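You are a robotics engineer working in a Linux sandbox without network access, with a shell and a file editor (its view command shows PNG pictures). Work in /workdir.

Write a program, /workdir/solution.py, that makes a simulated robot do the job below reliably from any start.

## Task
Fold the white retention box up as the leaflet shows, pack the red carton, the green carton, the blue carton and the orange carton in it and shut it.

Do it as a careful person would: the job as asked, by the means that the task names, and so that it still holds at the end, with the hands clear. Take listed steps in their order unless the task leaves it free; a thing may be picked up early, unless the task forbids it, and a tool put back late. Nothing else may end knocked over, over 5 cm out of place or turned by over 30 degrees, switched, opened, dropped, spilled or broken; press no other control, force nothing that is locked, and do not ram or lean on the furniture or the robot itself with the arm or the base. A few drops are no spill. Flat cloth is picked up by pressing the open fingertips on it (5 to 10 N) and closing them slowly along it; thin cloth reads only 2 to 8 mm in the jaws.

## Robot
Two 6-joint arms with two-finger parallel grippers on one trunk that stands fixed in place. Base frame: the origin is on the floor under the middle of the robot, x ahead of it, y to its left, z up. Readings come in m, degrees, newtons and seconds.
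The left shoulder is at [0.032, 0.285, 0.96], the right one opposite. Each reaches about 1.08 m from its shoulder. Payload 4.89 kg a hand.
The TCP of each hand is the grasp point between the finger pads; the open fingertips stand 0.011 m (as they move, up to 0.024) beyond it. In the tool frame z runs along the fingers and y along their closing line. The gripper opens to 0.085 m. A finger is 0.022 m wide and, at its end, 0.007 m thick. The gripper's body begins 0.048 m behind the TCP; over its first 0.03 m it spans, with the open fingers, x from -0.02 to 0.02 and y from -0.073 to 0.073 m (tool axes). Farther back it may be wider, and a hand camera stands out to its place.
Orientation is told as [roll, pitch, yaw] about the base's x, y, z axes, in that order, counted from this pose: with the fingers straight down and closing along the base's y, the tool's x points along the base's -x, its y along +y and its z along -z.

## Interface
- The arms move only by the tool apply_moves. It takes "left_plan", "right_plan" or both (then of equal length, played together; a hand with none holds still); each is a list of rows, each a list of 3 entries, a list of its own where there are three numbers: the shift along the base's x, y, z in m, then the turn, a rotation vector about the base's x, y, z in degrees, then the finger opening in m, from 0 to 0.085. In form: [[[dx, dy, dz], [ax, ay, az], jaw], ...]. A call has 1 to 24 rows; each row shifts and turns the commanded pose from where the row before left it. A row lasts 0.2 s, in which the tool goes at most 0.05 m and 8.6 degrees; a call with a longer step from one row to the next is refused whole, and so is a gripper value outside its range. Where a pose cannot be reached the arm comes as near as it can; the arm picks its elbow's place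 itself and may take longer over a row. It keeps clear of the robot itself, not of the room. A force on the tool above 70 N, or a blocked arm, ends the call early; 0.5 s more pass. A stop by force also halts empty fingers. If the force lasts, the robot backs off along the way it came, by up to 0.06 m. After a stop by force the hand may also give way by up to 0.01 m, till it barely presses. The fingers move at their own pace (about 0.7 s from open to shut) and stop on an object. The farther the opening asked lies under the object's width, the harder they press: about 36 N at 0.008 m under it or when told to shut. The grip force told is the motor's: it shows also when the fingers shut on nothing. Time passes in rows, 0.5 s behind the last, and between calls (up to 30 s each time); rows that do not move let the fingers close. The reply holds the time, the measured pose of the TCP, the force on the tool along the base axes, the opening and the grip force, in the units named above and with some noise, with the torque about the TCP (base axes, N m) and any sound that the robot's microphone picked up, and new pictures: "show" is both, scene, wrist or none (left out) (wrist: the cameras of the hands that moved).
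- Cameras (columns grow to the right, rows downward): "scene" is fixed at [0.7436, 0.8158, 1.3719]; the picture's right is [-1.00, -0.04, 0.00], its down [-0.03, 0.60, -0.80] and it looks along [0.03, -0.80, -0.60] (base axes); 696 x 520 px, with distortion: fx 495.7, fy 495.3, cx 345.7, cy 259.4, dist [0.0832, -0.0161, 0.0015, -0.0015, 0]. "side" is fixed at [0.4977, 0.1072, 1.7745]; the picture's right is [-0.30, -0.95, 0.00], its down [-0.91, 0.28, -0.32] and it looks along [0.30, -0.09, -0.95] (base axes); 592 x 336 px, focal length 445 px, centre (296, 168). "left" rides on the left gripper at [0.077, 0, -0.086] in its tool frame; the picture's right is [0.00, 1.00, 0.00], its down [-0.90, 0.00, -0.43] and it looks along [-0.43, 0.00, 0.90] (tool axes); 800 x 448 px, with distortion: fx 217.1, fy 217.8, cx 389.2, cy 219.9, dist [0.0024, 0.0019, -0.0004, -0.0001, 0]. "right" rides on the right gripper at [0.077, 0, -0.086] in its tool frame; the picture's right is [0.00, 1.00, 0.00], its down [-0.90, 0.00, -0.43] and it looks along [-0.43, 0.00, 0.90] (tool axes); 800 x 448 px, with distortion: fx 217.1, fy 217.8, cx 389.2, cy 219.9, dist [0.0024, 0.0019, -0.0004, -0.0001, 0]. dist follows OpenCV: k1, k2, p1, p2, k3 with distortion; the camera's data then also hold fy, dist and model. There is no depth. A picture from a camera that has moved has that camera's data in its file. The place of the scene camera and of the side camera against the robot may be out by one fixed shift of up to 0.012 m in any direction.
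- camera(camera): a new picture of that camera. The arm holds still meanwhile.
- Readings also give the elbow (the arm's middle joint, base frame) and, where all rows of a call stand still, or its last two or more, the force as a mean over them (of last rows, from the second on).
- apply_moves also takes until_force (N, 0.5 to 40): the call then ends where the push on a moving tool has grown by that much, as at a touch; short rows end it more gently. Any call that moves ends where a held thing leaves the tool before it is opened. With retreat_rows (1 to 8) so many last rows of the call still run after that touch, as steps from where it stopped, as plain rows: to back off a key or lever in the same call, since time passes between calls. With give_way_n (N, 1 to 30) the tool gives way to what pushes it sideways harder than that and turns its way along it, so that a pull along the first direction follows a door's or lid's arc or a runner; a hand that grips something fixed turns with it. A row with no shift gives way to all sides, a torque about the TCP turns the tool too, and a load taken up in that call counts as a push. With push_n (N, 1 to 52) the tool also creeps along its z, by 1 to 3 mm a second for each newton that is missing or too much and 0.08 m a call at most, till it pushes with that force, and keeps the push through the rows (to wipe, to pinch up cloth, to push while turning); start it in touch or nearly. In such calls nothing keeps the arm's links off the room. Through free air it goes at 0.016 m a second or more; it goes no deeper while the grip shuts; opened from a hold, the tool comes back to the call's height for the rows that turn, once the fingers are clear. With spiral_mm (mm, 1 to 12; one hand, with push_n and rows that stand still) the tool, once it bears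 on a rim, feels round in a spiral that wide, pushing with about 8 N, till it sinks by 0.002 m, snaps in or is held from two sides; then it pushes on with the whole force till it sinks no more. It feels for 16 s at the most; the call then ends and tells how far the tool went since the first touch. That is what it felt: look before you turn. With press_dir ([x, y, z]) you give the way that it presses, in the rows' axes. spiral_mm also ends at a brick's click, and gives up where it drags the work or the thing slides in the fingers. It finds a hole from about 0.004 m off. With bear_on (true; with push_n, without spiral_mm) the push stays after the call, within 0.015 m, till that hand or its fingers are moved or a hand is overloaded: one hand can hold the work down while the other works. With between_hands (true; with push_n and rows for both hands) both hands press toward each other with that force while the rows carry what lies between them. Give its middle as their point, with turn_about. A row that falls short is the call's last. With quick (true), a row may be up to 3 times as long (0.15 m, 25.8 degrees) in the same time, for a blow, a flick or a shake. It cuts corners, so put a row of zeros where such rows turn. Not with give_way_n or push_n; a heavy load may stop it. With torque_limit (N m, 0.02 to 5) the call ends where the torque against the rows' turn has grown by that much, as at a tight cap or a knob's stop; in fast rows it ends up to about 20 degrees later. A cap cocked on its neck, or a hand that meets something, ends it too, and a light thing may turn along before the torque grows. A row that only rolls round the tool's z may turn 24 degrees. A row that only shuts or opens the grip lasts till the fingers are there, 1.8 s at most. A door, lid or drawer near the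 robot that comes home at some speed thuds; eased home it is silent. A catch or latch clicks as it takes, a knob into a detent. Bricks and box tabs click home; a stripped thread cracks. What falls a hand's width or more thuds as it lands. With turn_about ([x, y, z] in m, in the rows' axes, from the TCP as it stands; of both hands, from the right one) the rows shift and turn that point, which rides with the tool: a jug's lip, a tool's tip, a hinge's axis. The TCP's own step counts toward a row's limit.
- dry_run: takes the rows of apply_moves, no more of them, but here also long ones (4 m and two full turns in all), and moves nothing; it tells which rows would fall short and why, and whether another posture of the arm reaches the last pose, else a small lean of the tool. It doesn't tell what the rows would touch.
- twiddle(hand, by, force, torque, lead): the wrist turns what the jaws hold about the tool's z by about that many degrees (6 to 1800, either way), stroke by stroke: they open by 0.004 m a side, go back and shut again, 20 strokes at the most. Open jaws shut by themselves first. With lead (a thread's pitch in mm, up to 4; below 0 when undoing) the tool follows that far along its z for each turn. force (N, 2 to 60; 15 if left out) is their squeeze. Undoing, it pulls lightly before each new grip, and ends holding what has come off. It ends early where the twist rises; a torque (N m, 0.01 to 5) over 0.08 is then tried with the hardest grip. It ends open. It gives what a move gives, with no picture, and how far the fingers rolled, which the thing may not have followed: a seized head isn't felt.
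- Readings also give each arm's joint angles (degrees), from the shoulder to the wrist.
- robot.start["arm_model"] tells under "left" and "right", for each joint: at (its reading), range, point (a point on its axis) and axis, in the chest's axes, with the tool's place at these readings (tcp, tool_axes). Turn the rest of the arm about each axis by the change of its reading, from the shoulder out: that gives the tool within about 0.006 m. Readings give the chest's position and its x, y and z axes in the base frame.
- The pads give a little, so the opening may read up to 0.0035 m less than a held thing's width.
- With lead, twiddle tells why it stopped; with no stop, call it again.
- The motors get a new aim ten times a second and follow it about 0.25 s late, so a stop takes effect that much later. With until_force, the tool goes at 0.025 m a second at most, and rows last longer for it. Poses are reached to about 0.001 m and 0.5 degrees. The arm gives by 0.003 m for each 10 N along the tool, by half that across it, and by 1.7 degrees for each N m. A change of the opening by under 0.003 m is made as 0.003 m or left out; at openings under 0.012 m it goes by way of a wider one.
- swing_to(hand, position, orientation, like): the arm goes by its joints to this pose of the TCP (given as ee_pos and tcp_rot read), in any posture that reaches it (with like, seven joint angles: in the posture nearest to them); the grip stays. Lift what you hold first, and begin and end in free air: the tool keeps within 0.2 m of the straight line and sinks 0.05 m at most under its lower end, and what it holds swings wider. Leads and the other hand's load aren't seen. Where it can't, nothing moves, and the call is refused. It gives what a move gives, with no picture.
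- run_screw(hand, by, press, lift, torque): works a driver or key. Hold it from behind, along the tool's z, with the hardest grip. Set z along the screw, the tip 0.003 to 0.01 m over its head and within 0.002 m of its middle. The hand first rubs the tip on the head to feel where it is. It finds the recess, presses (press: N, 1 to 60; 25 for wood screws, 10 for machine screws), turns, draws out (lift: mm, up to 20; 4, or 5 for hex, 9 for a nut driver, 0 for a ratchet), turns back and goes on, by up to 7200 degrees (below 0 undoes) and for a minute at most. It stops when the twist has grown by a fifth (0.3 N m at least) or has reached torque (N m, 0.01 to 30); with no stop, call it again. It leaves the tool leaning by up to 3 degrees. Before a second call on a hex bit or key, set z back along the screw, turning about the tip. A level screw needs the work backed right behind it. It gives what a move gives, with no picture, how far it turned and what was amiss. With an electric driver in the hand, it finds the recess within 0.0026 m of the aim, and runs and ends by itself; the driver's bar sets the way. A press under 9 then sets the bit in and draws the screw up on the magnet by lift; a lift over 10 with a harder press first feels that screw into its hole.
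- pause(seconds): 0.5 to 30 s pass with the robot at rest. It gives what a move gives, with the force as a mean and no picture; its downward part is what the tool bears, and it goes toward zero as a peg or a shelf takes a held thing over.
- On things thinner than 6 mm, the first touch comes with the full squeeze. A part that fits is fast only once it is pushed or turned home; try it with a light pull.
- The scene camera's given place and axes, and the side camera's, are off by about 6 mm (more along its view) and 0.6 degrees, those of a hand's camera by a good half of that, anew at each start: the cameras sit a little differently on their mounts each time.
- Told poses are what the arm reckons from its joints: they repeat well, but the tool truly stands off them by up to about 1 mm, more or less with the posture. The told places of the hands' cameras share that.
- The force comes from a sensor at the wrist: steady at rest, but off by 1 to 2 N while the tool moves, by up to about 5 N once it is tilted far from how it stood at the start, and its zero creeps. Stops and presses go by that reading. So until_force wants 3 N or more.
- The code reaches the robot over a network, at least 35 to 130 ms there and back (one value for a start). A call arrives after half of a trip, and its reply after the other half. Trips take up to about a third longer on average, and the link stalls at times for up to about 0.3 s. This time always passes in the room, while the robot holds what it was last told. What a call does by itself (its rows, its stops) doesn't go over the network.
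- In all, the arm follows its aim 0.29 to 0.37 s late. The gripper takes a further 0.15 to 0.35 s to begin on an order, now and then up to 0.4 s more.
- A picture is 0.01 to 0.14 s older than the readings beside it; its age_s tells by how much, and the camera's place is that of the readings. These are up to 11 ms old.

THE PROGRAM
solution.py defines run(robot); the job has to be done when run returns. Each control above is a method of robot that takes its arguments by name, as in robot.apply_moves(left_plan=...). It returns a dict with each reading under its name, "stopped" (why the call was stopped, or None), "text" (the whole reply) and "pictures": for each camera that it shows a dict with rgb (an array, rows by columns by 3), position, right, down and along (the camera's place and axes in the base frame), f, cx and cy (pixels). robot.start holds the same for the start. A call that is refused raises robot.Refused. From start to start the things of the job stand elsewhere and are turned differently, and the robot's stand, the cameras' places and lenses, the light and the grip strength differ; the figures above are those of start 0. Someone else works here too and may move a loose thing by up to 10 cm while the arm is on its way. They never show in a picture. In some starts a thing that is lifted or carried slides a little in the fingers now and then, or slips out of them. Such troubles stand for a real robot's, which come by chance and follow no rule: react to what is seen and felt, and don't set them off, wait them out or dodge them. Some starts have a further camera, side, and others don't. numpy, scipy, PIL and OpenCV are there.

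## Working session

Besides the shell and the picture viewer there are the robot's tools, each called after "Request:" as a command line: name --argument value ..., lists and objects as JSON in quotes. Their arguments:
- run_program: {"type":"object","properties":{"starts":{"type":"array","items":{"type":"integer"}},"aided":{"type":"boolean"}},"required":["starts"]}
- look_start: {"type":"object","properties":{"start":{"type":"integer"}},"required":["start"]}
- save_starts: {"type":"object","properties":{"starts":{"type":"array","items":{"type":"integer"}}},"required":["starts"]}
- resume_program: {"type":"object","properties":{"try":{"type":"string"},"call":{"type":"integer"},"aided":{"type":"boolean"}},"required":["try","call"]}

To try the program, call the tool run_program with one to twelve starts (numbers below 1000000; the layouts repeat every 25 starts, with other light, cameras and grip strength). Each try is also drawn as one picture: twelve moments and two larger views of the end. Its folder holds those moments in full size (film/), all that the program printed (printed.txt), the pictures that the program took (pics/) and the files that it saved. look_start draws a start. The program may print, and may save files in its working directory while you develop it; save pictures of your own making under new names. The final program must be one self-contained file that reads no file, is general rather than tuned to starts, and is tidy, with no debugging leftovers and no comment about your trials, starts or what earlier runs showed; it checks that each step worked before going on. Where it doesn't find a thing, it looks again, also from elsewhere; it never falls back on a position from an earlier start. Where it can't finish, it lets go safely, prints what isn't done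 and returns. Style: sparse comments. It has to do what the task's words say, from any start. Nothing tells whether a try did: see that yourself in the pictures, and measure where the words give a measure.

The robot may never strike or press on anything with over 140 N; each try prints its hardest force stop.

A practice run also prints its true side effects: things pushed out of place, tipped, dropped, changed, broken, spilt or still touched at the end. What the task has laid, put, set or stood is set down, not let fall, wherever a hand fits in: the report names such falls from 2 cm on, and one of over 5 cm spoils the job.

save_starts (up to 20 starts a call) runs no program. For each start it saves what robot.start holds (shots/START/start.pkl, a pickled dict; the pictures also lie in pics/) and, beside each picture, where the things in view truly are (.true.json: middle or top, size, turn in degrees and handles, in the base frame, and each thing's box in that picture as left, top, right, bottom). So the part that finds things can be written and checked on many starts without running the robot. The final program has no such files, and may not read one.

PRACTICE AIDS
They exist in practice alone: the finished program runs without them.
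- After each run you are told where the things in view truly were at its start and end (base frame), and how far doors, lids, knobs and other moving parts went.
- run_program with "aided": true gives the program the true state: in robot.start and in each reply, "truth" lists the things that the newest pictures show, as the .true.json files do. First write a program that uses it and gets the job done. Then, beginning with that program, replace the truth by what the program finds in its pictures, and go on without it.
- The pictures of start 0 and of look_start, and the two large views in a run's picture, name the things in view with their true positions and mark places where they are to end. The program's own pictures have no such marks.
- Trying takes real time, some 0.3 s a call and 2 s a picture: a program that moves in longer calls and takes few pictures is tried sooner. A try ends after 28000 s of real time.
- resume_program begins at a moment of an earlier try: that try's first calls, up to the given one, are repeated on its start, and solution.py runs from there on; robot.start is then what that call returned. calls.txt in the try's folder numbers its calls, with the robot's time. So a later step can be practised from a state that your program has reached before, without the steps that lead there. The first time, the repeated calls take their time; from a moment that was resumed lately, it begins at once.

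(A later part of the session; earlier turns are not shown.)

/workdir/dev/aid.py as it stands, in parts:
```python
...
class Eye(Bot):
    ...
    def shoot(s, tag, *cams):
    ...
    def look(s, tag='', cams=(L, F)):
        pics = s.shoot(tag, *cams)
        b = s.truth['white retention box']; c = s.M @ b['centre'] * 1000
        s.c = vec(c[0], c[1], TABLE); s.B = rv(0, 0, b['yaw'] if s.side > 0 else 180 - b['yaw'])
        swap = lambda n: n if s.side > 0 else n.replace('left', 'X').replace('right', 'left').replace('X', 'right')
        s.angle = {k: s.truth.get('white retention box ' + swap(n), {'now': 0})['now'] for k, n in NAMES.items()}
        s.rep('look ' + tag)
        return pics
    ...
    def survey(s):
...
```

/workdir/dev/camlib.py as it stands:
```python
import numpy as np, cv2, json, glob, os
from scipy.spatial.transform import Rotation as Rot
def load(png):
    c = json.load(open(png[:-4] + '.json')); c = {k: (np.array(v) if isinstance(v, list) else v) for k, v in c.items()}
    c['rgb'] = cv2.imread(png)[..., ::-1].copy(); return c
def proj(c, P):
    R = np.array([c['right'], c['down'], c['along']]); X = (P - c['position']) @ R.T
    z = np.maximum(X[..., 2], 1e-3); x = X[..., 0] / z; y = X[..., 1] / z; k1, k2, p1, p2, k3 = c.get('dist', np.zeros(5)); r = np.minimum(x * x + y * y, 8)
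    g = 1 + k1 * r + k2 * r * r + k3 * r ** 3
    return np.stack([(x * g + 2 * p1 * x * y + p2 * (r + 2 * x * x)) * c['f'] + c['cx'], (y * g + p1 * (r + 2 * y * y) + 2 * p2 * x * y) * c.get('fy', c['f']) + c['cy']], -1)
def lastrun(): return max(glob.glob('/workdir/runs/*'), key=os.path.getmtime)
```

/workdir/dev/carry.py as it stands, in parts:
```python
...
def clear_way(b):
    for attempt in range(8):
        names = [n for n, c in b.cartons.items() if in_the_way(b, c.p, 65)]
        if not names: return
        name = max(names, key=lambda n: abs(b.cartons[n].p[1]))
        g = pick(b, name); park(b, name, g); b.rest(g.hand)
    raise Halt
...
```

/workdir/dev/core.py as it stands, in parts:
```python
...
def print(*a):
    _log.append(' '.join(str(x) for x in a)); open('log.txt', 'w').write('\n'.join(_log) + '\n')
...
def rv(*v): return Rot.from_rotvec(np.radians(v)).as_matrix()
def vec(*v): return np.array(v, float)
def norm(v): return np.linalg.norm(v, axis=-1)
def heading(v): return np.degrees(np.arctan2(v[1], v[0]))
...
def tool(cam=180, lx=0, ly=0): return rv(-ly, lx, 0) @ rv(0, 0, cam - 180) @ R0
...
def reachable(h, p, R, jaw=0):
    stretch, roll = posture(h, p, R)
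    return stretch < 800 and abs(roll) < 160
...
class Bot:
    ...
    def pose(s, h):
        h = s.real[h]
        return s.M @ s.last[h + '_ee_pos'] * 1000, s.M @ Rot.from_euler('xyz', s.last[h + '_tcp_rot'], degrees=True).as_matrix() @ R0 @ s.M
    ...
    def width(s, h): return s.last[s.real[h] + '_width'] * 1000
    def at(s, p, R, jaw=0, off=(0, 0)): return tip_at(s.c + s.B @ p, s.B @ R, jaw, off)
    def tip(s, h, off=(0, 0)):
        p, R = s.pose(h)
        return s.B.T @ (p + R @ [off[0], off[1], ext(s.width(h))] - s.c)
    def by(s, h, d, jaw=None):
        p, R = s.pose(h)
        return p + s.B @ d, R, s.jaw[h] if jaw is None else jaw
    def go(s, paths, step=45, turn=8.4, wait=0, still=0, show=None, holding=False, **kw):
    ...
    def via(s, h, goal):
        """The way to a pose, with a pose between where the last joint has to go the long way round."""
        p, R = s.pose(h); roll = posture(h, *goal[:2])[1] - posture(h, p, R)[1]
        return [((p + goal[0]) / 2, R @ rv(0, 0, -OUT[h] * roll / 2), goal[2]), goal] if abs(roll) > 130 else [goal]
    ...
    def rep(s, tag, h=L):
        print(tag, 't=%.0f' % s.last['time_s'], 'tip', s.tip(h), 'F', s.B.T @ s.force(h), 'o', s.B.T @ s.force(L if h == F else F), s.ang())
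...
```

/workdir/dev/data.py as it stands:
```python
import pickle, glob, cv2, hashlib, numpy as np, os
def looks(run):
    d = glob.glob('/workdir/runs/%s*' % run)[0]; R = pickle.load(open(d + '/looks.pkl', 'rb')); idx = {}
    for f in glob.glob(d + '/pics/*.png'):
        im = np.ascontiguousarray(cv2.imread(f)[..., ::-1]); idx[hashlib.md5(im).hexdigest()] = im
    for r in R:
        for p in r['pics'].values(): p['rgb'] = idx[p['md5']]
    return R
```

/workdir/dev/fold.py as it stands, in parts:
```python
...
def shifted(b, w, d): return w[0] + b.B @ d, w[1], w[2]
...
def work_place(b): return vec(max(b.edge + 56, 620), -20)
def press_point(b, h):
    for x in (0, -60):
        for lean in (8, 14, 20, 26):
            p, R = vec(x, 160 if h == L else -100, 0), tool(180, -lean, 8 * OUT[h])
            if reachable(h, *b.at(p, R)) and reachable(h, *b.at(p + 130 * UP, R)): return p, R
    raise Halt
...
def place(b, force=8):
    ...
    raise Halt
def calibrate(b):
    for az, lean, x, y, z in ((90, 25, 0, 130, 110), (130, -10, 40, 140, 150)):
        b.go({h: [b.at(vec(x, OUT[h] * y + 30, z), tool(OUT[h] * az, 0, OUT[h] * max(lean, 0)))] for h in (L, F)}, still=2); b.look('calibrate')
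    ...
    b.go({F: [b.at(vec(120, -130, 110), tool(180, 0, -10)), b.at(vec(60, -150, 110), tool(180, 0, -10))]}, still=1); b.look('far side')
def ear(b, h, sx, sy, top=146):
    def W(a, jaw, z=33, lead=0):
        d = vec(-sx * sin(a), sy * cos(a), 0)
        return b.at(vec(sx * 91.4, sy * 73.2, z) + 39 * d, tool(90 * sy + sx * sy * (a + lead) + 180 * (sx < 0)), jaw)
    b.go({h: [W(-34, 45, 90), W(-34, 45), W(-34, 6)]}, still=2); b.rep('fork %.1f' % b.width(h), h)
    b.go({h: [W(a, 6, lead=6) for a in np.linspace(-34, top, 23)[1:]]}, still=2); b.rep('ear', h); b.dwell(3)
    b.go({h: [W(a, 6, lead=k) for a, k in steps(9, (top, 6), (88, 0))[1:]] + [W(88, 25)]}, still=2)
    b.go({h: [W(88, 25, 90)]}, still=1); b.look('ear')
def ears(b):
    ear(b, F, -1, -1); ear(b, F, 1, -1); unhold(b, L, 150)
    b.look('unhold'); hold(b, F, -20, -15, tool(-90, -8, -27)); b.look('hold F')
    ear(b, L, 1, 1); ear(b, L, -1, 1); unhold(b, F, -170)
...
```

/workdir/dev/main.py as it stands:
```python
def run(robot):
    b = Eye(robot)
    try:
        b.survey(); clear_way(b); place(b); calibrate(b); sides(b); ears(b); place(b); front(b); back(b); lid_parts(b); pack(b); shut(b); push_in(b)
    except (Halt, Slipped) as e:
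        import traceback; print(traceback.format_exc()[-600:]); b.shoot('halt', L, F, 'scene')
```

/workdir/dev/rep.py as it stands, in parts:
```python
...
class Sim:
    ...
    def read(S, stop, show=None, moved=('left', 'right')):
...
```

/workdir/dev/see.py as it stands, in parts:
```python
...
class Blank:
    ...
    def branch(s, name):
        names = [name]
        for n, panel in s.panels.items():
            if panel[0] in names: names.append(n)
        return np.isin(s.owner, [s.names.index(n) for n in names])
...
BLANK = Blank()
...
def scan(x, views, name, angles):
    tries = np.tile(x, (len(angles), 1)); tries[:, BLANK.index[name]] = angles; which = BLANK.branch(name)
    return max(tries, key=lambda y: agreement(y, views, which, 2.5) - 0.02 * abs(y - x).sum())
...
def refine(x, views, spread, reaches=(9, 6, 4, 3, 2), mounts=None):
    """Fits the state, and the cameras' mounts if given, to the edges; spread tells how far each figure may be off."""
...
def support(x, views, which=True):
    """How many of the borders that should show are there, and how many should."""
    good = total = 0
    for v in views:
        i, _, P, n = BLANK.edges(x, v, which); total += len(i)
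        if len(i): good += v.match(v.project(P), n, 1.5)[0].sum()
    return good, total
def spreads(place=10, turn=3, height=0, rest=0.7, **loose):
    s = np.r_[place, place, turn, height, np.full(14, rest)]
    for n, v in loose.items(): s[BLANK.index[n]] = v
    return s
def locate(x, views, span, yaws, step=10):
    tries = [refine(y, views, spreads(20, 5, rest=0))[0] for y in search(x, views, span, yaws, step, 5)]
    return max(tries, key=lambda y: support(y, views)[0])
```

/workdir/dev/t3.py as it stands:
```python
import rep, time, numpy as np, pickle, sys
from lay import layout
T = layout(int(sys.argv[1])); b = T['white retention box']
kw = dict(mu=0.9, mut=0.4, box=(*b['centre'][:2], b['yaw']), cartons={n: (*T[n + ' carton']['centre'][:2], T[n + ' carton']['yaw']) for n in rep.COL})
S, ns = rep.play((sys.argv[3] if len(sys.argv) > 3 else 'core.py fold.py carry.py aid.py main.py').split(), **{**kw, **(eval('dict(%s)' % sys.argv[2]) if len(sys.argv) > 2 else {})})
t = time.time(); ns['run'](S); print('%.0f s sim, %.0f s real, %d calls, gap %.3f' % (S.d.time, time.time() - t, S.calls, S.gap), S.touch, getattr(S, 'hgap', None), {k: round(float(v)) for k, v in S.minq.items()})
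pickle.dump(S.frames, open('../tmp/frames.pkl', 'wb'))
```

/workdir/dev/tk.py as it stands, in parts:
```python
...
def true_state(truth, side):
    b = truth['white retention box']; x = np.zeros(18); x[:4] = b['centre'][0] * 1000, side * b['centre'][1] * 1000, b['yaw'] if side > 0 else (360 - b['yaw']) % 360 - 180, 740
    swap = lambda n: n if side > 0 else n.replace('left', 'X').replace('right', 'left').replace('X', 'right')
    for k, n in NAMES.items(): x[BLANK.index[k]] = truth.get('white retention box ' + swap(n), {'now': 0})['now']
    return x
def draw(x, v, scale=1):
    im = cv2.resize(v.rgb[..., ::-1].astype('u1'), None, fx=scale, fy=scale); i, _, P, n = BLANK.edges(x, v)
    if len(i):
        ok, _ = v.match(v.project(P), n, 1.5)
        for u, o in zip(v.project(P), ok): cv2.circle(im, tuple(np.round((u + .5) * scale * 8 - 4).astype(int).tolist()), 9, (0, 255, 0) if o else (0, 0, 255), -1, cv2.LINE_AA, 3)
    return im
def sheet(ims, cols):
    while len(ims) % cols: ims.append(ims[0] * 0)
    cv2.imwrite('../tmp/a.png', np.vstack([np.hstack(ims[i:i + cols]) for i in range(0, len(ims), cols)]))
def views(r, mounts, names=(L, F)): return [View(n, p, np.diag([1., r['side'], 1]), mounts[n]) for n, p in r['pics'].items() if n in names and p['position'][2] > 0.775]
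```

```bash
cd /workdir/dev; python - <<'E'
s = open('fold.py').read()
a, b = s.index('def press_point'), s.index('def calibrate')
s = s[:a] + '''def slide(b, hands, **kw):
    """Takes the hands along as if they were fixed to the box on its way to the work place."""
    held = {h: (b.tip(h), b.B.T @ b.pose(h)[1], b.width(h)) for h in hands}; paths = {h: [] for h in hands}
    start, goal, yaw = b.c, vec(*work_place(b), TABLE), heading(b.B[:, 0])
    for t in np.linspace(0, 1, 7)[1:]:
        b.c = start + t * (goal - start); b.B = rv(0, 0, yaw * (1 - t))
        for h in hands: paths[h].append((*b.at(*held[h])[:2], b.jaw[h]))
    b.go(paths, step=14, turn=3, still=1, **kw); b.rep('slid')
def notches(b):
    """For each hand, fingertip poses in one of two opposite notches of the flat blank."""
    def notch(h, sx, lean):
        p, out = (vec(101 * sx - 11, -141.5, 0), vec(11 * sx, -11, 0)) if h == F else (vec(122 * sx - 11, 141.5, 0), vec(19 * sx, 8, 0))
        return lambda back, z: b.at(p + back * out + z * UP, tool(180, -lean), 0, (11, 0))
    for lean in range(0, 37, 6):
        pairs = [{F: notch(F, sx, lean * (sx > 0)), L: notch(L, -sx, lean * (sx < 0))} for sx in (1, -1)]
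        pairs = [pair for pair in pairs if all(reachable(h, *W(1, z)) for h, W in pair.items() for z in (0, 130))]
        if pairs: return min(pairs, key=lambda pair: max(W(1, 0)[0][0] for W in pair.values()))
    raise Halt
def placed(b):
    d = work_place(b) - b.c[:2]
    return abs(d[0]) < 5 and abs(d[1]) < 12 and abs(heading(b.B[:, 0])) < 2.5
def place_flat(b):
    for attempt in range(5):
        b.go({h: [W(1, 130)] for h, W in notches(b).items()}, still=1); before = b.c; b.look('place')
        if placed(b): return
        if norm(b.c - before) > 20: continue
        pair = notches(b); b.go({h: [W(1, 40), W(1, 5)] for h, W in pair.items()})
        for h, W in pair.items(): b.go({h: [W(1, -3.5)]}, step=1.2, until_force=4); b.rep('down %.1f' % (b.pose(h)[0][2] - W(1, 0)[0][2]), h)
        if all(b.pose(h)[0][2] < W(1, 0.7)[0][2] for h, W in pair.items()):
            b.go({h: [shifted(b, W(0, 0), UP * (b.pose(h)[0][2] - W(0, 0)[0][2]))] for h, W in pair.items()}, step=8); b.rep('in'); slide(b, pair)
            b.go({h: [W(0.4, 0), W(0.6, 60)] for h, W in pair.items()})
        else: b.go({h: [b.by(h, 60 * UP)] for h in pair})
    raise Halt
def place_box(b):
    def W(z, jaw): return b.at(vec(91.4, -15, z), tool(-90), jaw)
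    for attempt in range(4):
        if placed(b): return
        b.go({F: b.via(F, W(110, 40))}, still=1); b.look('wall')
        b.go({F: [W(70, 40), W(30, 40), W(30, 2)]}, still=2); b.rep('wall %.1f' % b.width(F), F); slide(b, [F])
        b.go({F: [b.by(F, vec(0, 0, 0), 30)]}, still=2); b.go({F: [W(110, 30)]}, still=1); b.look('placed')
    raise Halt
''' + s[b:]
s = s.replace("def ear(b, h, sx, sy, top=146):", "def ear(b, h, sx, sy, top=154):").replace("+ 39 * d, tool(90 * sy", "+ 45 * d, tool(90 * sy")
open('fold.py', 'w').write(s)
s = open('main.py').read().replace("clear_way(b); place(b)", "clear_way(b); place_flat(b)").replace("ears(b); place(b)", "ears(b); place_box(b)")
open('main.py', 'w').write(s)
E
cat > r2.py <<'E'
def run(robot):
    b = Eye(robot)
    try:
        b.survey(); clear_way(b); place_flat(b); b.shoot('end', 'scene')
    except (Halt, Slipped) as e:
        import traceback; print(traceback.format_exc()[-600:])
E
for s in 0 24; do python t3.py $s "" "core.py fold.py carry.py aid.py r2.py"; cut -c1-200 log.txt; done
```

```text
84 s sim, 45 s real, 48 calls, gap 0.233 {} None {'left': 64, 'right': 76}
look survey t=3 tip [-263.5  245.3  235.2] F [0. 0. 0.] o [0. 0. 0.]  box [758.  -28.  741.5] -41.0 0
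green {'name': 'green carton', 'centre': [0.845, 0.325, 0.7505], 'yaw': np.float64(-139.0), 'tilt': 0}
grasp green left 0 0
grip 35.9 t=10 tip [-165.9  323.5    7.8] F [0.  0.  4.3] o [0. 0. 0.]  box [758.  -28.  741.5] -41.0 0
put 35.9 t=14 tip [-325.2  377.2    7.8] F [0.  0.  0.1] o [0. 0. 0.]  box [758.  -28.  741.5] -41.0 0
green {'name': 'green carton', 'centre': [0.76, 0.47, 0.7505], 'yaw': np.float64(-139.0), 'tilt': 0}
look place t=22 tip [-141.   149.5  130. ] F [0. 0. 0.] o [0. 0. 0.]  box [758.  -28.  741.5] -41.0 0
down -0.8 t=25 tip [ 112.  -152.6   -0.8] F [0. 0. 0.] o [0. 0. 0.]  box [758.  -28.  741.5] -41.0 0
down -0.8 t=28 tip [-141.   149.5   -0.8] F [0. 0. 0.] o [0. 0. 0.]  box [758.  -28.  741.5] -41.0 0
in t=29 tip [-122.1  141.5   -0.7] F [0. 0. 0.] o [0. 0. 0.]  box [758.  -28.  741.5] -41.0 0
slid t=34 tip [-122.1  141.5   -0.8] F [0. 0. 0.] o [ 0.1 -0.1  0. ]  box [642.1 -20.4 741.6] -2.0 0
look place t=37 tip [-152.2  144.7  129.9] F [0. 0. 0.] o [0. 0. 0.]  box [642.1 -20.4 741.6] -2.0 0
down -0.8 t=40 tip [ 112.  -152.5   -0.8] F [0. 0. 0.] o [0. 0. 0.]  box [642.1 -20.4 741.6] -2.0 0
down -3.5 t=42 tip [-141.   149.5   -3.5] F [0. 0. 0.] o [0. 0. 0.]  box [642.1 -20.4 741.6] -2.0 0
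in t=44 tip [-121.9  141.5   -3.5] F [0. 0. 0.] o [0. 0. 0.]  box [642.1 -20.4 741.6] -2.0 0
slid t=46 tip [-122.   141.5   -3.5] F [0. 0. 0.] o [0. 0. 0.]  box [642.1 -20.4 741.6] -2.0 0
look place t=49 tip [-152.2  144.7  129.9] F [0. 0. 0.] o [0. 0. 0.]  box [642.1 -20.4 741.6] -2.0 0
down -0.8 t=52 tip [ 112.  -152.6   -0.8] F [0. 0. 0.] o [0. 0. 0.]  box [642.1 -20.4 741.6] -2.0 0
down -3.5 t=55 tip [-140.9  149.5   -3.5] F [0. 0. 0.] o [0. 0. 0.]  box [642.1 -20.4 741.6] -2.0 0
in t=56 tip [-122.   141.5   -3.5] F [0. 0. 0.] o [0. 0. 0.]  box [642.1 -20.4 741.6] -2.0 0
slid t=58 tip [-122.   141.5   -3.5] F [0. 0. 0.] o [ 0.  -0.1  0. ]  box [642.1 -20.4 741.6] -2.0 0
look place t=61 tip [-152.1  144.7  130. ] F [0. 0. 0.] o [0. 0. 0.]  box [642.1 -20.4 741.6] -2.0 0
down -0.8 t=64 tip [ 112.1 -152.5   -0.8] F [0. 0. 0.] o [0. 0. 0.]  box [642.1 -20.4 741.6] -2.0 0
down -3.5 t=67 tip [-141.   149.5   -3.5] F [0. 0. 0.] o [0. 0. 0.]  box [642.1 -20.4 741.6] -2.0 0
in t=68 tip [-122.   141.5   -3.5] F [0. 0. 0.] o [0. 0. 0.]  box [642.1 -20.4 741.6] -2.0 0
slid t=70 tip [-122.   141.5   -3.5] F [0. 0. 0.] o [ 0.1 -0.1  0. ]  box [642.1 -20.4 741.6] -2.0 0
look place t=73 tip [-152.2  144.7  130. ] F [0. 0. 0.] o [0. 0. 0.]  box [642.1 -20.4 741.6] -2.0 0
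down -0.8 t=77 tip [ 112.  -152.5   -0.8] F [0. 0. 0.] o [0. 0. 0.]  box [642.1 -20.4 741.6] -2.0 0
down -3.5 t=79 tip [-141.   149.5   -3.5] F [0. 0. 0.] o [0. 0. 0.]  box [642.1 -20.4 741.6] -2.0 0
in t=80 tip [-122.   141.5   -3.5] F [0. 0. 0.] o [0. 0. 0.]  box [642.1 -20.4 741.6] -2.0 0
slid t=83 tip [-122.   141.5   -3.5] F [0. 0. 0.] o [0. 0. 0.]  box [642.1 -20.4 741.6] -2.0 0
Traceback (most recent call last):
  File "prog", line 449, in run
  File "prog", line 150, in place_flat
Halt

50 s sim, 38 s real, 28 calls, gap 0.213 {} None {'left': 76, 'right': 64}
look survey t=3 tip [ 99.6 286.3 235.2] F [0. 0. 0.] o [0. 0. 0.]  box [756.  -29.  741.5] 154.0 0
blue {'name': 'blue carton', 'centre': [0.702, -0.39, 0.7505], 'yaw': np.float64(-117.0), 'tilt': 0}
grasp blue left 0 0
grip 35.9 t=10 tip [109.7 348.1   7.8] F [-0.1  0.   4.3] o [0. 0. 0.]  box [756.  -29.  741.5] 154.0 0
put 35.9 t=14 tip [116.  434.1   7.8] F [0.  0.  0.1] o [0. 0. 0.]  box [756.  -29.  741.5] 154.0 0
blue {'name': 'blue carton', 'centre': [0.67, -0.47, 0.7505], 'yaw': np.float64(-117.0), 'tilt': 0}
look place t=22 tip [141.  149.5 130. ] F [0. 0. 0.] o [0. 0. 0.]  box [756.  -29.  741.5] 154.0 0
down -0.8 t=26 tip [-112.  -152.5   -0.8] F [0. 0. 0.] o [0. 0. 0.]  box [756.  -29.  741.5] 154.0 0
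down -0.8 t=28 tip [141.  149.5  -0.8] F [0. 0. 0.] o [0. 0. 0.]  box [756.  -29.  741.5] 154.0 0
in t=30 tip [122.  141.5  -0.7] F [0.4 0.  0.5] o [0. 0. 0.]  box [756.  -29.  741.5] 154.0 0
slid t=34 tip [122.  141.5  -0.8] F [0.1 0.1 0. ] o [0. 0. 0.]  box [647.9  19.8 741.6] 178.2 0
look place t=38 tip [-148.2  153.9  129.9] F [0. 0. 0.] o [0. 0. 0.]  box [648.   19.7 741.6] 178.2 0
down -0.8 t=41 tip [ 112.1 -152.5   -0.8] F [0. 0. 0.] o [0. 0. 0.]  box [648.   19.7 741.6] 178.2 0
down -3.5 t=44 tip [-141.   149.5   -3.5] F [0. 0. 0.] o [0. 0. 0.]  box [648.   19.7 741.6] 178.2 0
in t=45 tip [-122.   141.5   -3.5] F [0. 0. 0.] o [0. 0. 0.]  box [648.   19.7 741.6] 178.2 0
slid t=47 tip [-122.   141.5   -3.5] F [0. 0. 0.] o [0.1 0.  0. ]  box [639.4  18.5 741.5] -179.3 0
look place t=50 tip [-146.2  146.2  129.9] F [0. 0. 0.] o [0. 0. 0.]  box [639.4  18.5 741.5] -179.3 0
```

```bash
cd /workdir/dev; python - <<'E'
s = open('fold.py').read()
s = s.replace("def slide(b, hands, **kw):", "def slide(b, hands, slack=0):").replace("vec(*work_place(b), TABLE), heading", "vec(*work_place(b) - [slack, 0], TABLE), heading").replace("still=1, **kw); b.rep('slid')", "still=1); b.rep('slid')")
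s = s.replace("101 * sx - 11, -141.5", "100.3 * sx - 11, -140.7").replace("122 * sx - 11, 141.5", "120.5 * sx - 11, 140.7").replace("slide(b, pair)", "slide(b, pair, 4)")
s = s.replace("def placed(b):", "def placed(b, margin):").replace("abs(d[0]) < 5 and", "abs(d[0]) < margin and").replace("        if placed(b): return\n        if norm", "        if placed(b, 8): return\n        if norm").replace("if placed(b): return", "if placed(b, 5): return").replace("< 2.5\n", "< margin / 2\n")
open('fold.py', 'w').write(s)
E
for s in 0 ; do python t3.py $s "" "core.py fold.py carry.py aid.py r2.py"; cut -c1-200 log.txt | tail -7; done; cat core.py fold.py carry.py aid.py r2.py > ../solution.py
```

```text
37 s sim, 20 s real, 21 calls, gap 0.231 {} None {'left': 64, 'right': 77}
green {'name': 'green carton', 'centre': [0.76, 0.47, 0.7505], 'yaw': np.float64(-139.0), 'tilt': 0}
look place t=22 tip [-139.5  148.8  130. ] F [0. 0. 0.] o [0. 0. 0.]  box [758.  -28.  741.5] -41.0 0
down -0.8 t=25 tip [ 111.2 -151.7   -0.8] F [0. 0. 0.] o [0. 0. 0.]  box [758.  -28.  741.5] -41.0 0
down -0.8 t=28 tip [-139.5  148.7   -0.8] F [0. 0. 0.] o [0. 0. 0.]  box [758.  -28.  741.5] -41.0 0
in t=29 tip [-120.5  140.8   -0.8] F [0. 0. 0.] o [0. 0. 0.]  box [758.  -28.  741.5] -41.0 0
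slid t=34 tip [-120.5  140.7   -0.8] F [0. 0. 0.] o [ 0.1 -0.1  0. ]  box [636.6 -20.3 741.6] -1.6 0
look place t=37 tip [-148.2  144.9  129.9] F [0. 0. 0.] o [0. 0. 0.]  box [636.6 -20.3 741.6] -1.6 0
```

Request:
run_program --starts '[24,14,23]' --aided true

```text
start 24: the program ran to its end; ended at 43 s after 32 calls; force stops 0; side effects: none; picture: runs/035_start24/film.png
truly, at the start (base frame, m): white retention box middle [0.756, -0.029, 0.741], turned 154.0 degrees; red carton middle [1.026, 0.198, 0.75], turned 9.0 degrees; white retention box inside top [0.755, -0.031, 0.743], turned 154.0 degrees; green carton middle [0.883, 0.258, 0.75], turned 79.0 degrees; blue carton middle [0.702, -0.39, 0.75], turned -117.0 degrees; orange carton middle [1.102, -0.3, 0.75], turned 147.0 degrees; white retention box right front ear middle [0.694, 0.114, 0.741], turned to -0.0 degrees (shut 90.0, open 0.0); white retention box right side middle [0.65, 0.022, 0.741], turned to -0.0 degrees (shut 90.0, open 0.0); white retention box right lid wing middle [0.571, -0.167, 0.741], turned to 0.0 degrees (shut 90.0, open 0.0); white retention box lid flap middle [0.628, -0.295, 0.741], turned to 0.0 degrees (shut 90.0, open 0.0); white retention box lid middle [0.669, -0.211, 0.741], turned to -0.0 degrees (shut 90.0, open 0.0); white retention box right back ear middle [0.605, -0.071, 0.741], turned to 0.0 degrees (shut 90.0, open 0.0); white retention box back wall middle [0.711, -0.123, 0.741], turned to -0.0 degrees (shut 90.0, open 0.0); white retention box front wall middle [0.801, 0.064, 0.741], turned to -0.0 degrees (shut 90.0, open 0.0); white retention box wall top middle [0.814, 0.091, 0.741], turned to -0.0 degrees (shut 90.0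, open 0.0); white retention box inner wall middle [0.827, 0.117, 0.741], turned to -0.0 degrees (shut 90.0, open 0.0)
truly, at the end (base frame, m): white retention box middle [0.675, 0.021, 0.742], turned 179.0 degrees; red carton middle [1.026, 0.198, 0.75], turned 9.0 degrees; white retention box inside top [0.675, 0.019, 0.743], turned 179.0 degrees; green carton middle [0.883, 0.258, 0.75], turned 79.0 degrees; blue carton middle [0.708, -0.47, 0.75], turned -117.0 degrees; orange carton middle [1.102, -0.3, 0.75], turned 147.0 degrees; white retention box left front ear middle [0.795, 0.121, 0.742], turned to 0.0 degrees (shut 90.0, open 0.0); white retention box right back ear middle [0.555, -0.08, 0.741], turned to 0.0 degrees (shut 90.0, open 0.0); white retention box right lid wing middle [0.565, -0.182, 0.741], turned to -0.0 degrees (shut 90.0, open 0.0); white retention box inner wall middle [0.678, 0.183, 0.742], turned to 0.0 degrees (shut 90.0, open 0.0); white retention box wall top middle [0.677, 0.154, 0.742], turned to 0.0 degrees (shut 90.0, open 0.0); white retention box front wall middle [0.677, 0.124, 0.742], turned to 0.0 degrees (shut 90.0, open 0.0); white retention box back wall middle [0.673, -0.083, 0.742], turned to -0.0 degrees (shut 90.0, open 0.0); white retention box lid middle [0.672, -0.181, 0.742], turned to 0.0 degrees (shut 90.0, open 0.0); white retention box left side middle [0.793, 0.019, 0.742], turned to -0.0 degrees (shut 90.0, open 0.0); white retention box right side middle [0.557, 0.022, 0.741], turned to -0.0 degrees (shut 90.0, open 0.0)
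truly, parts that move: white retention box right front ear turns from 90 (shut) to 0 (open) degrees: -0 at the start, -2.2 to -0 on the way, -1.6 at the end; white retention box right side turns from 90 (shut) to 0 (open) degrees: -0 at the start, -0 to -0 on the way, -0 at the end; white retention box right lid wing turns from 90 (shut) to 0 (open) degrees: 0 at the start, 0 to 0 on the way, -0 at the end; white retention box lid flap turns from 90 (shut) to 0 (open) degrees: 0 at the start, 0 to 0 on the way, 0 at the end; white retention box lid turns from 90 (shut) to 0 (open) degrees: -0 at the start, -0 to -0 on the way, 0 at the end; white retention box right back ear turns from 90 (shut) to 0 (open) degrees: 0 at the start, 0 to 0 on the way, 0 at the end; white retention box back wall turns from 90 (shut) to 0 (open) degrees: -0 at the start, -0 to -0 on the way, -0 at the end; white retention box front wall turns from 90 (shut) to 0 (open) degrees: -0 at the start, -0 to -0 on the way, 0 at the end

start 14: the program ran to its end; ended at 61 s after 45 calls; force stops 0; side effects: none; picture: runs/035_start14/film.png
truly, at the start (base frame, m): white retention box middle [0.844, -0.039, 0.741], turned 176.0 degrees; red carton middle [0.931, 0.404, 0.75], turned 92.0 degrees; white retention box inside top [0.844, -0.04, 0.743], turned 176.0 degrees; green carton middle [0.866, 0.337, 0.75], turned 72.0 degrees; blue carton middle [0.675, -0.151, 0.75], turned -73.0 degrees; orange carton middle [0.938, -0.42, 0.75], turned -122.0 degrees; white retention box right lid wing middle [0.722, -0.235, 0.741], turned to 0.0 degrees (shut 90.0, open 0.0); white retention box right back ear middle [0.719, -0.132, 0.741], turned to 0.0 degrees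 (shut 90.0, open 0.0); white retention box lid flap middle [0.822, -0.333, 0.741], turned to 0.0 degrees (shut 90.0, open 0.0); white retention box lid middle [0.829, -0.239, 0.741], turned to 0.0 degrees (shut 90.0, open 0.0); white retention box right front ear middle [0.734, 0.072, 0.741], turned to -0.0 degrees (shut 90.0, open 0.0); white retention box back wall middle [0.836, -0.142, 0.741], turned to -0.0 degrees (shut 90.0, open 0.0); white retention box right side middle [0.726, -0.03, 0.741], turned to -0.0 degrees (shut 90.0, open 0.0); white retention box inner wall middle [0.856, 0.123, 0.741], turned to -0.0 degrees (shut 90.0, open 0.0); white retention box left lid wing middle [0.936, -0.251, 0.741], turned to 0.0 degrees (shut 90.0, open 0.0); white retention box wall top middle [0.854, 0.094, 0.741], turned to -0.0 degrees (shut 90.0, open 0.0)
truly, at the end (base frame, m): white retention box middle [0.678, 0.02, 0.742], turned 179.0 degrees; red carton middle [0.931, 0.404, 0.75], turned 92.0 degrees; white retention box inside top [0.678, 0.018, 0.743], turned 179.0 degrees; green carton middle [0.866, 0.337, 0.75], turned 72.0 degrees; blue carton middle [0.712, -0.47, 0.75], turned -74.0 degrees; orange carton middle [0.891, -0.47, 0.75], turned -122.0 degrees; white retention box left front ear middle [0.797, 0.121, 0.742], turned to 0.0 degrees (shut 90.0, open 0.0); white retention box right back ear middle [0.559, -0.081, 0.742], turned to 0.0 degrees (shut 90.0, open 0.0); white retention box right lid wing middle [0.568, -0.184, 0.742], turned to 0.0 degrees (shut 90.0, open 0.0); white retention box inner wall middle [0.68, 0.182, 0.742], turned to 0.0 degrees (shut 90.0, open 0.0); white retention box wall top middle [0.68, 0.153, 0.742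], turned to 0.0 degrees (shut 90.0, open 0.0); white retention box front wall middle [0.679, 0.123, 0.741], turned to 0.0 degrees (shut 90.0, open 0.0); white retention box back wall middle [0.677, -0.084, 0.742], turned to -0.0 degrees (shut 90.0, open 0.0); white retention box right side middle [0.56, 0.021, 0.741], turned to -0.0 degrees (shut 90.0, open 0.0); white retention box lid middle [0.676, -0.182, 0.741], turned to 0.0 degrees (shut 90.0, open 0.0); white retention box left side middle [0.796, 0.018, 0.742], turned to -0.0 degrees (shut 90.0, open 0.0)
truly, parts that move: white retention box right lid wing turns from 90 (shut) to 0 (open) degrees: 0 at the start, 0 to 0 on the way, 0 at the end; white retention box right back ear turns from 90 (shut) to 0 (open) degrees: 0 at the start, 0 to 0 on the way, 0 at the end; white retention box lid flap turns from 90 (shut) to 0 (open) degrees: 0 at the start, 0 to 0 on the way, 0 at the end; white retention box lid turns from 90 (shut) to 0 (open) degrees: 0 at the start, 0 to 0 on the way, 0 at the end; white retention box right front ear turns from 90 (shut) to 0 (open) degrees: -0 at the start, -0.5 to -0 on the way, -0.5 at the end; white retention box back wall turns from 90 (shut) to 0 (open) degrees: -0 at the start, -0 to -0 on the way, -0 at the end; white retention box right side turns from 90 (shut) to 0 (open) degrees: -0 at the start, -0 to -0 on the way, -0 at the end; white retention box inner wall turns from 90 (shut) to 0 (open) degrees: -0 at the start, -0 to -0 on the way, 0 at the end

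start 23: the program ran to its end; ended at 42 s after 32 calls; force stops 0; side effects: none; picture: runs/035_start23/film.png
truly, at the start (base frame, m): white retention box middle [0.831, -0.015, 0.741], turned 19.0 degrees; red carton middle [1.009, 0.275, 0.75], turned -173.0 degrees; white retention box inside top [0.831, -0.013, 0.743], turned 19.0 degrees; green carton middle [0.864, 0.406, 0.75], turned -7.0 degrees; blue carton middle [0.719, -0.257, 0.75], turned 83.0 degrees; orange carton middle [0.851, -0.299, 0.75], turned -72.0 degrees; white retention box lid flap middle [0.735, 0.264, 0.741], turned to 0.0 degrees (shut 90.0, open 0.0); white retention box left front ear middle [0.753, -0.15, 0.741], turned to -0.0 degrees (shut 90.0, open 0.0); white retention box left side middle [0.72, -0.053, 0.741], turned to -0.0 degrees (shut 90.0, open 0.0); white retention box lid middle [0.765, 0.175, 0.741], turned to 0.0 degrees (shut 90.0, open 0.0); white retention box right lid wing middle [0.866, 0.214, 0.741], turned to 0.0 degrees (shut 90.0, open 0.0); white retention box inner wall middle [0.884, -0.168, 0.741], turned to -0.0 degrees (shut 90.0, open 0.0); white retention box wall top middle [0.875, -0.141, 0.741], turned to -0.0 degrees (shut 90.0, open 0.0); white retention box front wall middle [0.865, -0.112, 0.741], turned to -0.0 degrees (shut 90.0, open 0.0); white retention box left lid wing middle [0.663, 0.143, 0.741], turned to 0.0 degrees (shut 90.0, open 0.0); white retention box left back ear middle [0.686, 0.043, 0.741], turned to 0.0 degrees (shut 90.0, open 0.0)
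truly, at the end (base frame, m): white retention box middle [0.678, -0.023, 0.742], turned 2.0 degrees; red carton middle [1.009, 0.275, 0.75], turned -173.0 degrees; white retention box inside top [0.678, -0.021, 0.743], turned 2.0 degrees; green carton middle [0.864, 0.406, 0.75], turned -7.0 degrees; blue carton middle [0.708, -0.399, 0.75], turned 83.0 degrees; orange carton middle [0.851, -0.299, 0.75], turned -72.0 degrees; white retention box right front ear middle [0.8, -0.121, 0.742], turned to 0.0 degrees (shut 90.0, open 0.0); white retention box left lid wing middle [0.563, 0.178, 0.741], turned to 0.0 degrees (shut 90.0, open 0.0); white retention box left back ear middle [0.556, 0.075, 0.741], turned to 0.0 degrees (shut 90.0, open 0.0); white retention box inner wall middle [0.684, -0.185, 0.742], turned to 0.0 degrees (shut 90.0, open 0.0); white retention box wall top middle [0.683, -0.156, 0.742], turned to 0.0 degrees (shut 90.0, open 0.0); white retention box front wall middle [0.682, -0.126, 0.742], turned to 0.0 degrees (shut 90.0, open 0.0); white retention box lid middle [0.671, 0.178, 0.741], turned to 0.0 degrees (shut 90.0, open 0.0); white retention box back wall middle [0.674, 0.08, 0.742], turned to -0.0 degrees (shut 90.0, open 0.0); white retention box right side middle [0.796, -0.018, 0.742], turned to -0.0 degrees (shut 90.0, open 0.0); white retention box left side middle [0.56, -0.027, 0.741], turned to -0.1 degrees (shut 90.0, open 0.0)
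truly, parts that move: white retention box lid flap turns from 90 (shut) to 0 (open) degrees: 0 at the start, 0 to 0 on the way, 0 at the end; white retention box left front ear turns from 90 (shut) to 0 (open) degrees: -0 at the start, -2.5 to -0 on the way, -1.5 at the end; white retention box left side turns from 90 (shut) to 0 (open) degrees: -0 at the start, -0.1 to -0 on the way, -0.1 at the end; white retention box lid turns from 90 (shut) to 0 (open) degrees: 0 at the start, 0 to 0 on the way, 0 at the end; white retention box right lid wing turns from 90 (shut) to 0 (open) degrees: 0 at the start, 0 to 0 on the way, 0 at the end; white retention box inner wall turns from 90 (shut) to 0 (open) degrees: -0 at the start, -0 to -0 on the way, 0 at the end; white retention box wall top turns from 90 (shut) to 0 (open) degrees: -0 at the start, -0 to -0 on the way, 0 at the end; white retention box front wall turns from 90 (shut) to 0 (open) degrees: -0 at the start, -0 to -0 on the way, 0 at the end
```

```bash
cd /workdir; for s in 24 14 23; do grep -v "^look\|name" runs/035_start$s/log.txt | cut -c1-150; done
```

```text
edge 616.9560825294113 38.31308 2.0781832
edge 618.087315547269 26.784197 1.787724
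grasp blue left 0 0
grip 35.1 t=12 tip [109.8 348.1   6.8] F [-0.3  0.   0.5] o [-0.9 -0.7 -0.3]  box [756. -29. 741.] 154.0 0
put 35.1 t=17 tip [150.1 417.3   7.1] F [-1.4 -0.3  0.9] o [ 0.   0.  -0.4]  box [756. -29. 741.] 154.0 0
down -0.9 t=31 tip [-111.1 -151.1   -0.9] F [ 0.  -0.9  0.7] o [-0.7 -0.3  0.3]  box [756. -29. 741.] 154.0 0
down -1.3 t=33 tip [139.8 148.7  -1.3] F [ 0.1 -0.7  1. ] o [-0.1 -0.9  0.2]  box [756. -29. 741.] 154.0 0
in t=35 tip [120.8 140.4  -1.2] F [ 0.  -0.2 -0.8] o [-0.7 -0.5  0.2]  box [756. -29. 741.] 154.0 0
slid t=38 tip [120.1 140.7  -1.1] F [-0.2  0.4 -0.1] o [-0.2  0.  -0.5] RFE=-2 box [675.  21. 742.] 179.0 0
edge 617.6638908008988 49.24878 1.8994098
edge 624.109003647796 38.785667 1.7396964
grasp orange left 0 0
grip 35.5 t=11 tip [120.6 374.    6.8] F [-0.1  0.1  0.1] o [-0.1  0.2 -0.5]  box [844. -39. 741.] 176.0 0
put 35.5 t=16 tip [ 77.1 426.5   6.8] F [0.1 0.4 1.6] o [-0.4  0.1 -0.2]  box [844. -39. 741.] 176.0 0
grasp blue left 2 0
grip 35.5 t=30 tip [-160.6  123.8    6.6] F [ 0.4 -0.2  0.3] o [ 0.2 -0.  -0.2]  box [844. -39. 741.] 176.0 0
put 35.5 t=36 tip [-102.8  439.     6.8] F [0.5 0.1 0.4] o [ 0.2 -0.2 -0.3]  box [844. -39. 741.] 176.0 0
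down -1.4 t=49 tip [-111.2 -151.4   -1.4] F [-0.3 -0.2  0.6] o [ 0.1  0.1 -0.3]  box [844. -39. 741.] 176.0 0
down -0.9 t=51 tip [139.2 148.6   1.4] F [-0.7  0.1  3.4] o [-0.3  0.2 -0.1]  box [844. -39. 741.] 176.0 0
in t=52 tip [120.8 141.    1.3] F [2.7 1.6 3.9] o [-0.5 -0.6  1.1]  box [844. -39. 741.] 176.0 0
slid t=57 tip [121.1 141.8   1.1] F [4.3 1.5 5.5] o [ 0.   0.  -0.4]  box [678.  20. 742.] 179.0 0
edge 616.588798661759 44.745083 1.7569554
edge 619.8605813387609 51.157738 1.6062348
grasp blue right 2 0
grip 35.2 t=12 tip [-184.7 -192.1    6.9] F [-0.3 -0.2  0.6] o [-0.3  0.3  0.4]  box [831. -15. 741.] 19.0 0
put 35.2 t=16 tip [-240.9 -323.8    7. ] F [ 0.4 -0.3  1.1] o [-0.3  0.2 -0.2]  box [831. -15. 741.] 19.0 0
down -0.9 t=30 tip [-111.2 -151.7   -0.9] F [-0.1  0.1  1.2] o [-0.1  0.6  0.5]  box [831. -15. 741.] 19.0 0
down -0.9 t=32 tip [139.6 148.4  -0.9] F [0.  0.4 1.1] o [0.  0.1 0.5]  box [831. -15. 741.] 19.0 0
in t=33 tip [120.4 141.4  -0.8] F [0.1 0.6 0. ] o [-0.3 -0.4  0.6]  box [831. -15. 741.] 19.0 0
slid t=38 tip [120.1 141.   -0.6] F [0.3 0.3 0.4] o [ 0.  -0.1  0.6] LFE=-2 box [678. -23. 742.] 2.0 0
```

```bash
cd /workdir/dev; cat > g7.py <<'E'
from tk import *
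R = data.looks('034_start0'); mounts = {L: np.zeros(6), F: np.zeros(6)}
V = sum([views(R[i], mounts) for i in (8, 9, 10)], []); tr = true_state(R[9]['truth'], 1); t = time.time()
x = locate(tr + np.r_[5, 5, 1, np.zeros(15)], V, (20, 20), [-3, 0, 3], 4); print(x[:4] - tr[:4], support(x, V))
x, err = refine(x, V, spreads(10, 3, rest=0.5), (5, 4, 3, 2, 2, 1.5), mounts); print(x[:4] - tr[:4], err[:4], support(x, V), mounts, time.time() - t); print(x[4:])
pickle.dump(mounts, open('../tmp/m.pkl', 'wb'))
ims = [draw(x, v)[:, 80:720] for v in V[:4]]; sheet(ims, 2)
for i in range(11, 32):
    tr = true_state(R[i]['truth'], 1); V = views(R[i], mounts); y, err = refine(tr, V, spreads(5, 2, rest=3), (4, 3, 2, 2))
    print(i, R[i]['tag'], (y - tr)[:3], err[:3], support(y, V), ' '.join('%s %.0f%+.0f(%.1f)' % (''.join(w[:2] for w in n.split()), tr[k], y[k] - tr[k], err[k]) for n, k in BLANK.index.items() if abs(y[k] - tr[k]) > 2))
E
python g7.py
```

```text
[2.3 2.  0.3 0. ] (np.int64(1696), 2366)
[-0.6  0.5  0.4  0. ] [0.1 0.1 0.1 0. ] (np.int64(2292), 2371) {'left': array([-2.1, -0.8, -0.9, -0.4, -0. ,  0.1]), 'right': array([ 0.5, -1.3, -3.1, -0.3, -0.1,  0.3])} 1.3214762210845947
[-0.   0.4  0.   0.1 -0.2  0.4 -0.5  0.2  0.3  0.3 -0.3  0.4  0.2  0.3]
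11 tilt [-1.2  0.5  0.4] [0.1 0.6 0.1] (np.int64(286), 294) 
12 hold [-1.1  1.3  0.4] [0.3 0.8 0.1] (np.int64(176), 181) 
13 near side [-1.  -0.2  0.6] [0.1 0.2 0. ] (np.int64(377), 464) 
14 far side [-0.7 -0.3  0.5] [0.2 0.2 0.1] (np.int64(296), 401) 
15 ear [-0.6  1.1  0.4] [0.2 0.3 0.1] (np.int64(296), 439) nefrea 83-3(0.5)
16 ear [-0.1  0.6  0.4] [0.2 0.3 0.1] (np.int64(277), 367) 
17 unhold [-0.1 -0.1  0.4] [0.1 0.1 0. ] (np.int64(458), 532) 
18 hold F [-0.1 -0.   0.4] [0.1 0.2 0.1] (np.int64(282), 420) 
19 ear [-0.7  0.7  0.7] [0.1 0.2 0. ] (np.int64(279), 438) 
20 ear [-0.7  1.2  0.6] [0.2 0.3 0.1] (np.int64(353), 570) 
21 place [-0.2  0.5  0.6] [0.1 0.2 0. ] (np.int64(751), 980) 
22 place [-0.   0.5 -0.1] [0.1 0.2 0. ] (np.int64(744), 973) 
23 hold L [-1.  -0.4 -0.1] [0.1 0.1 0. ] (np.int64(376), 527) 
24 lift [-0.7 -0.3 -0.2] [0.2 0.2 0.1] (np.int64(97), 152) 
25 sweep [-0.8 -0.1  0.7] [0.1 0.2 0.1] (np.int64(355), 567) 
26 tucked [-0.2 -0.   0.5] [0.2 0.1 0.1] (np.int64(255), 394) 
27 front [-0.1  0.2  0.6] [0.2 0.2 0.1] (np.int64(426), 565) 
28 hold back [-0.7 -0.8  0.7] [0.3 0.1 0.1] (np.int64(301), 508) newi 0-2(1.3)
29 lift [1.9 0.7 0.2] [0.3 0.1 0.1] (np.int64(271), 649) fa 90+3(0.4)
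30 back [-1.4  0.8  0.2] [0.3 0.1 0.1] (np.int64(435), 761) 
31 wing fork [-2.  -0.5  0.1] [0.6 0.1 0.1] (np.int64(231), 511) 
```

View /workdir/tmp/a.png

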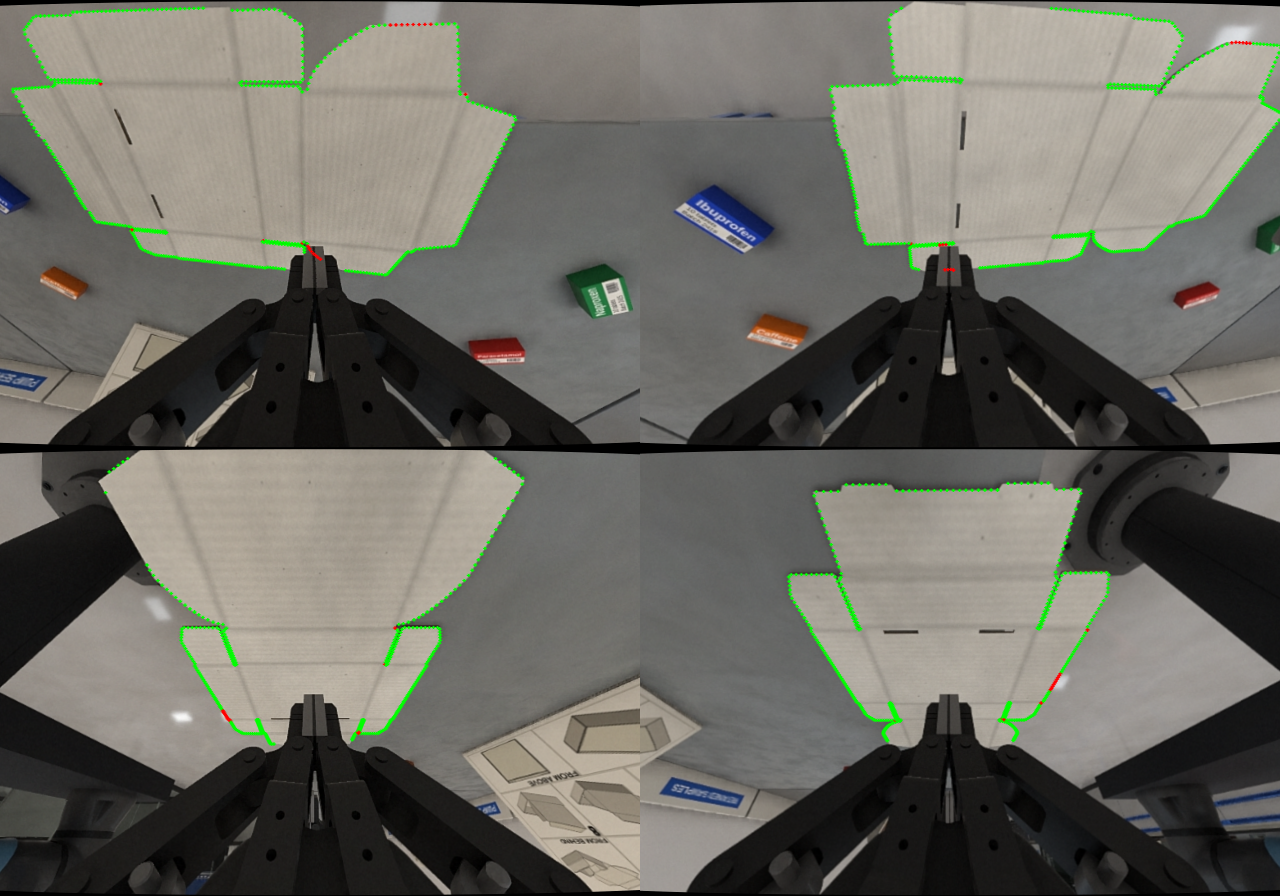

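```bash
cd /workdir/dev; cat > g8.py <<'E'
from tk import *
R = data.looks('034_start0'); mounts = pickle.load(open('../tmp/m.pkl', 'rb')); ims = []
tests = {11: ['far'], 13: ['near', 'near front ear', 'near back ear'], 14: ['far', 'far front ear', 'far back ear'], 15: ['near front ear'], 16: ['far front ear'], 17: ['near', 'far', 'near front ear', 'far front ear'], 19: ['far back ear'], 20: ['near back ear'],
   21: ['near', 'far', 'near front ear', 'far front ear', 'near back ear', 'far back ear'], 24: ['front'], 25: ['front', 'top', 'inner'], 26: ['front', 'inner'], 27: ['front', 'inner'], 29: ['lid'], 30: ['lid'], 31: ['near wing']}
for i, names in tests.items():
    tr = true_state(R[i]['truth'], 1); V = views(R[i], mounts); t = time.time()
    if i in (29, 30): tr[BLANK.index['back']] = 5; tr[BLANK.index['lid']] = 38
    x = refine(tr, V, spreads(5, 2, rest=2), (4, 3, 2, 2))[0]; out = []
    for n in names:
        k = BLANK.index[n]; y = scan(x, V, n, np.arange(-50, 130, 3.)); z, err = refine(y, V, spreads(1, .5, rest=1, **{n: 10}), (4, 3, 2))
        out.append('%s %.0f: %.0f %.1f(%.1f) %d/%d' % (n, tr[k], y[k], z[k], err[k], *support(z, V, BLANK.branch(n))))
    print(i, R[i]['tag'], ' | '.join(out), '%.1fs' % (time.time() - t))
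    if i in (21, 27, 30): ims += [draw(x, v)[:, 80:720] for v in V]
sheet(ims, 2)
E
python g8.py
```

```text
11 tilt far 16: 13 15.0(0.3) 98/99 0.1s
13 near side near 89: 91 89.1(0.3) 11/49 | near front ear -34: -47 -47.0(10.0) 0/3 | near back ear -34: 1 1.4(0.5) 17/51 0.3s
14 far side far 90: 91 90.1(0.3) 102/130 | far front ear -37: -38 -37.4(0.8) 25/25 | far back ear -37: -38 -37.2(0.8) 19/36 0.3s
15 ear near front ear 83: 1 1.1(0.6) 16/41 0.1s
16 ear far front ear 83: 85 83.1(0.4) 31/39 0.1s
17 unhold near 84: 88 84.0(0.6) 37/78 | far 85: 85 85.7(0.3) 133/148 | near front ear 83: 88 88.8(0.9) 9/27 | far front ear 83: 85 83.1(0.4) 31/37 0.4s
19 ear far back ear 83: 85 83.4(0.4) 26/46 0.1s
20 ear near back ear 84: 82 84.6(0.6) 15/35 0.1s
21 place near 85: 91 91.7(0.2) 108/319 | far 85: 85 85.5(0.4) 184/237 | near front ear 83: 91 84.0(0.6) 35/82 | far front ear 83: 82 83.5(0.5) 43/69 | near back ear 84: 1 1.4(0.6) 11/72 | far back ear 83: 85 83.9(0.4) 63/86 0.7s
24 lift front 48: -17 -19.0(0.6) 13/14 0.1s
25 sweep front 52: 52 53.7(0.3) 99/109 | top 44: 40 43.1(1.3) 92/101 | inner 31: 28 30.6(1.6) 63/63 0.4s
26 tucked front 90: 91 92.3(0.3) 85/134 | inner 104: 115 113.2(1.1) 9/47 0.3s
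27 front front 90: 88 87.7(0.3) 49/82 | inner 86: 85 85.3(1.1) 26/36 0.3s
29 lift lid 38: 34 35.1(0.8) 21/74 0.2s
30 back lid 38: 37 37.4(0.9) 61/77 0.2s
31 wing fork near wing 0: 52 53.5(1.7) 11/44 0.3s
```

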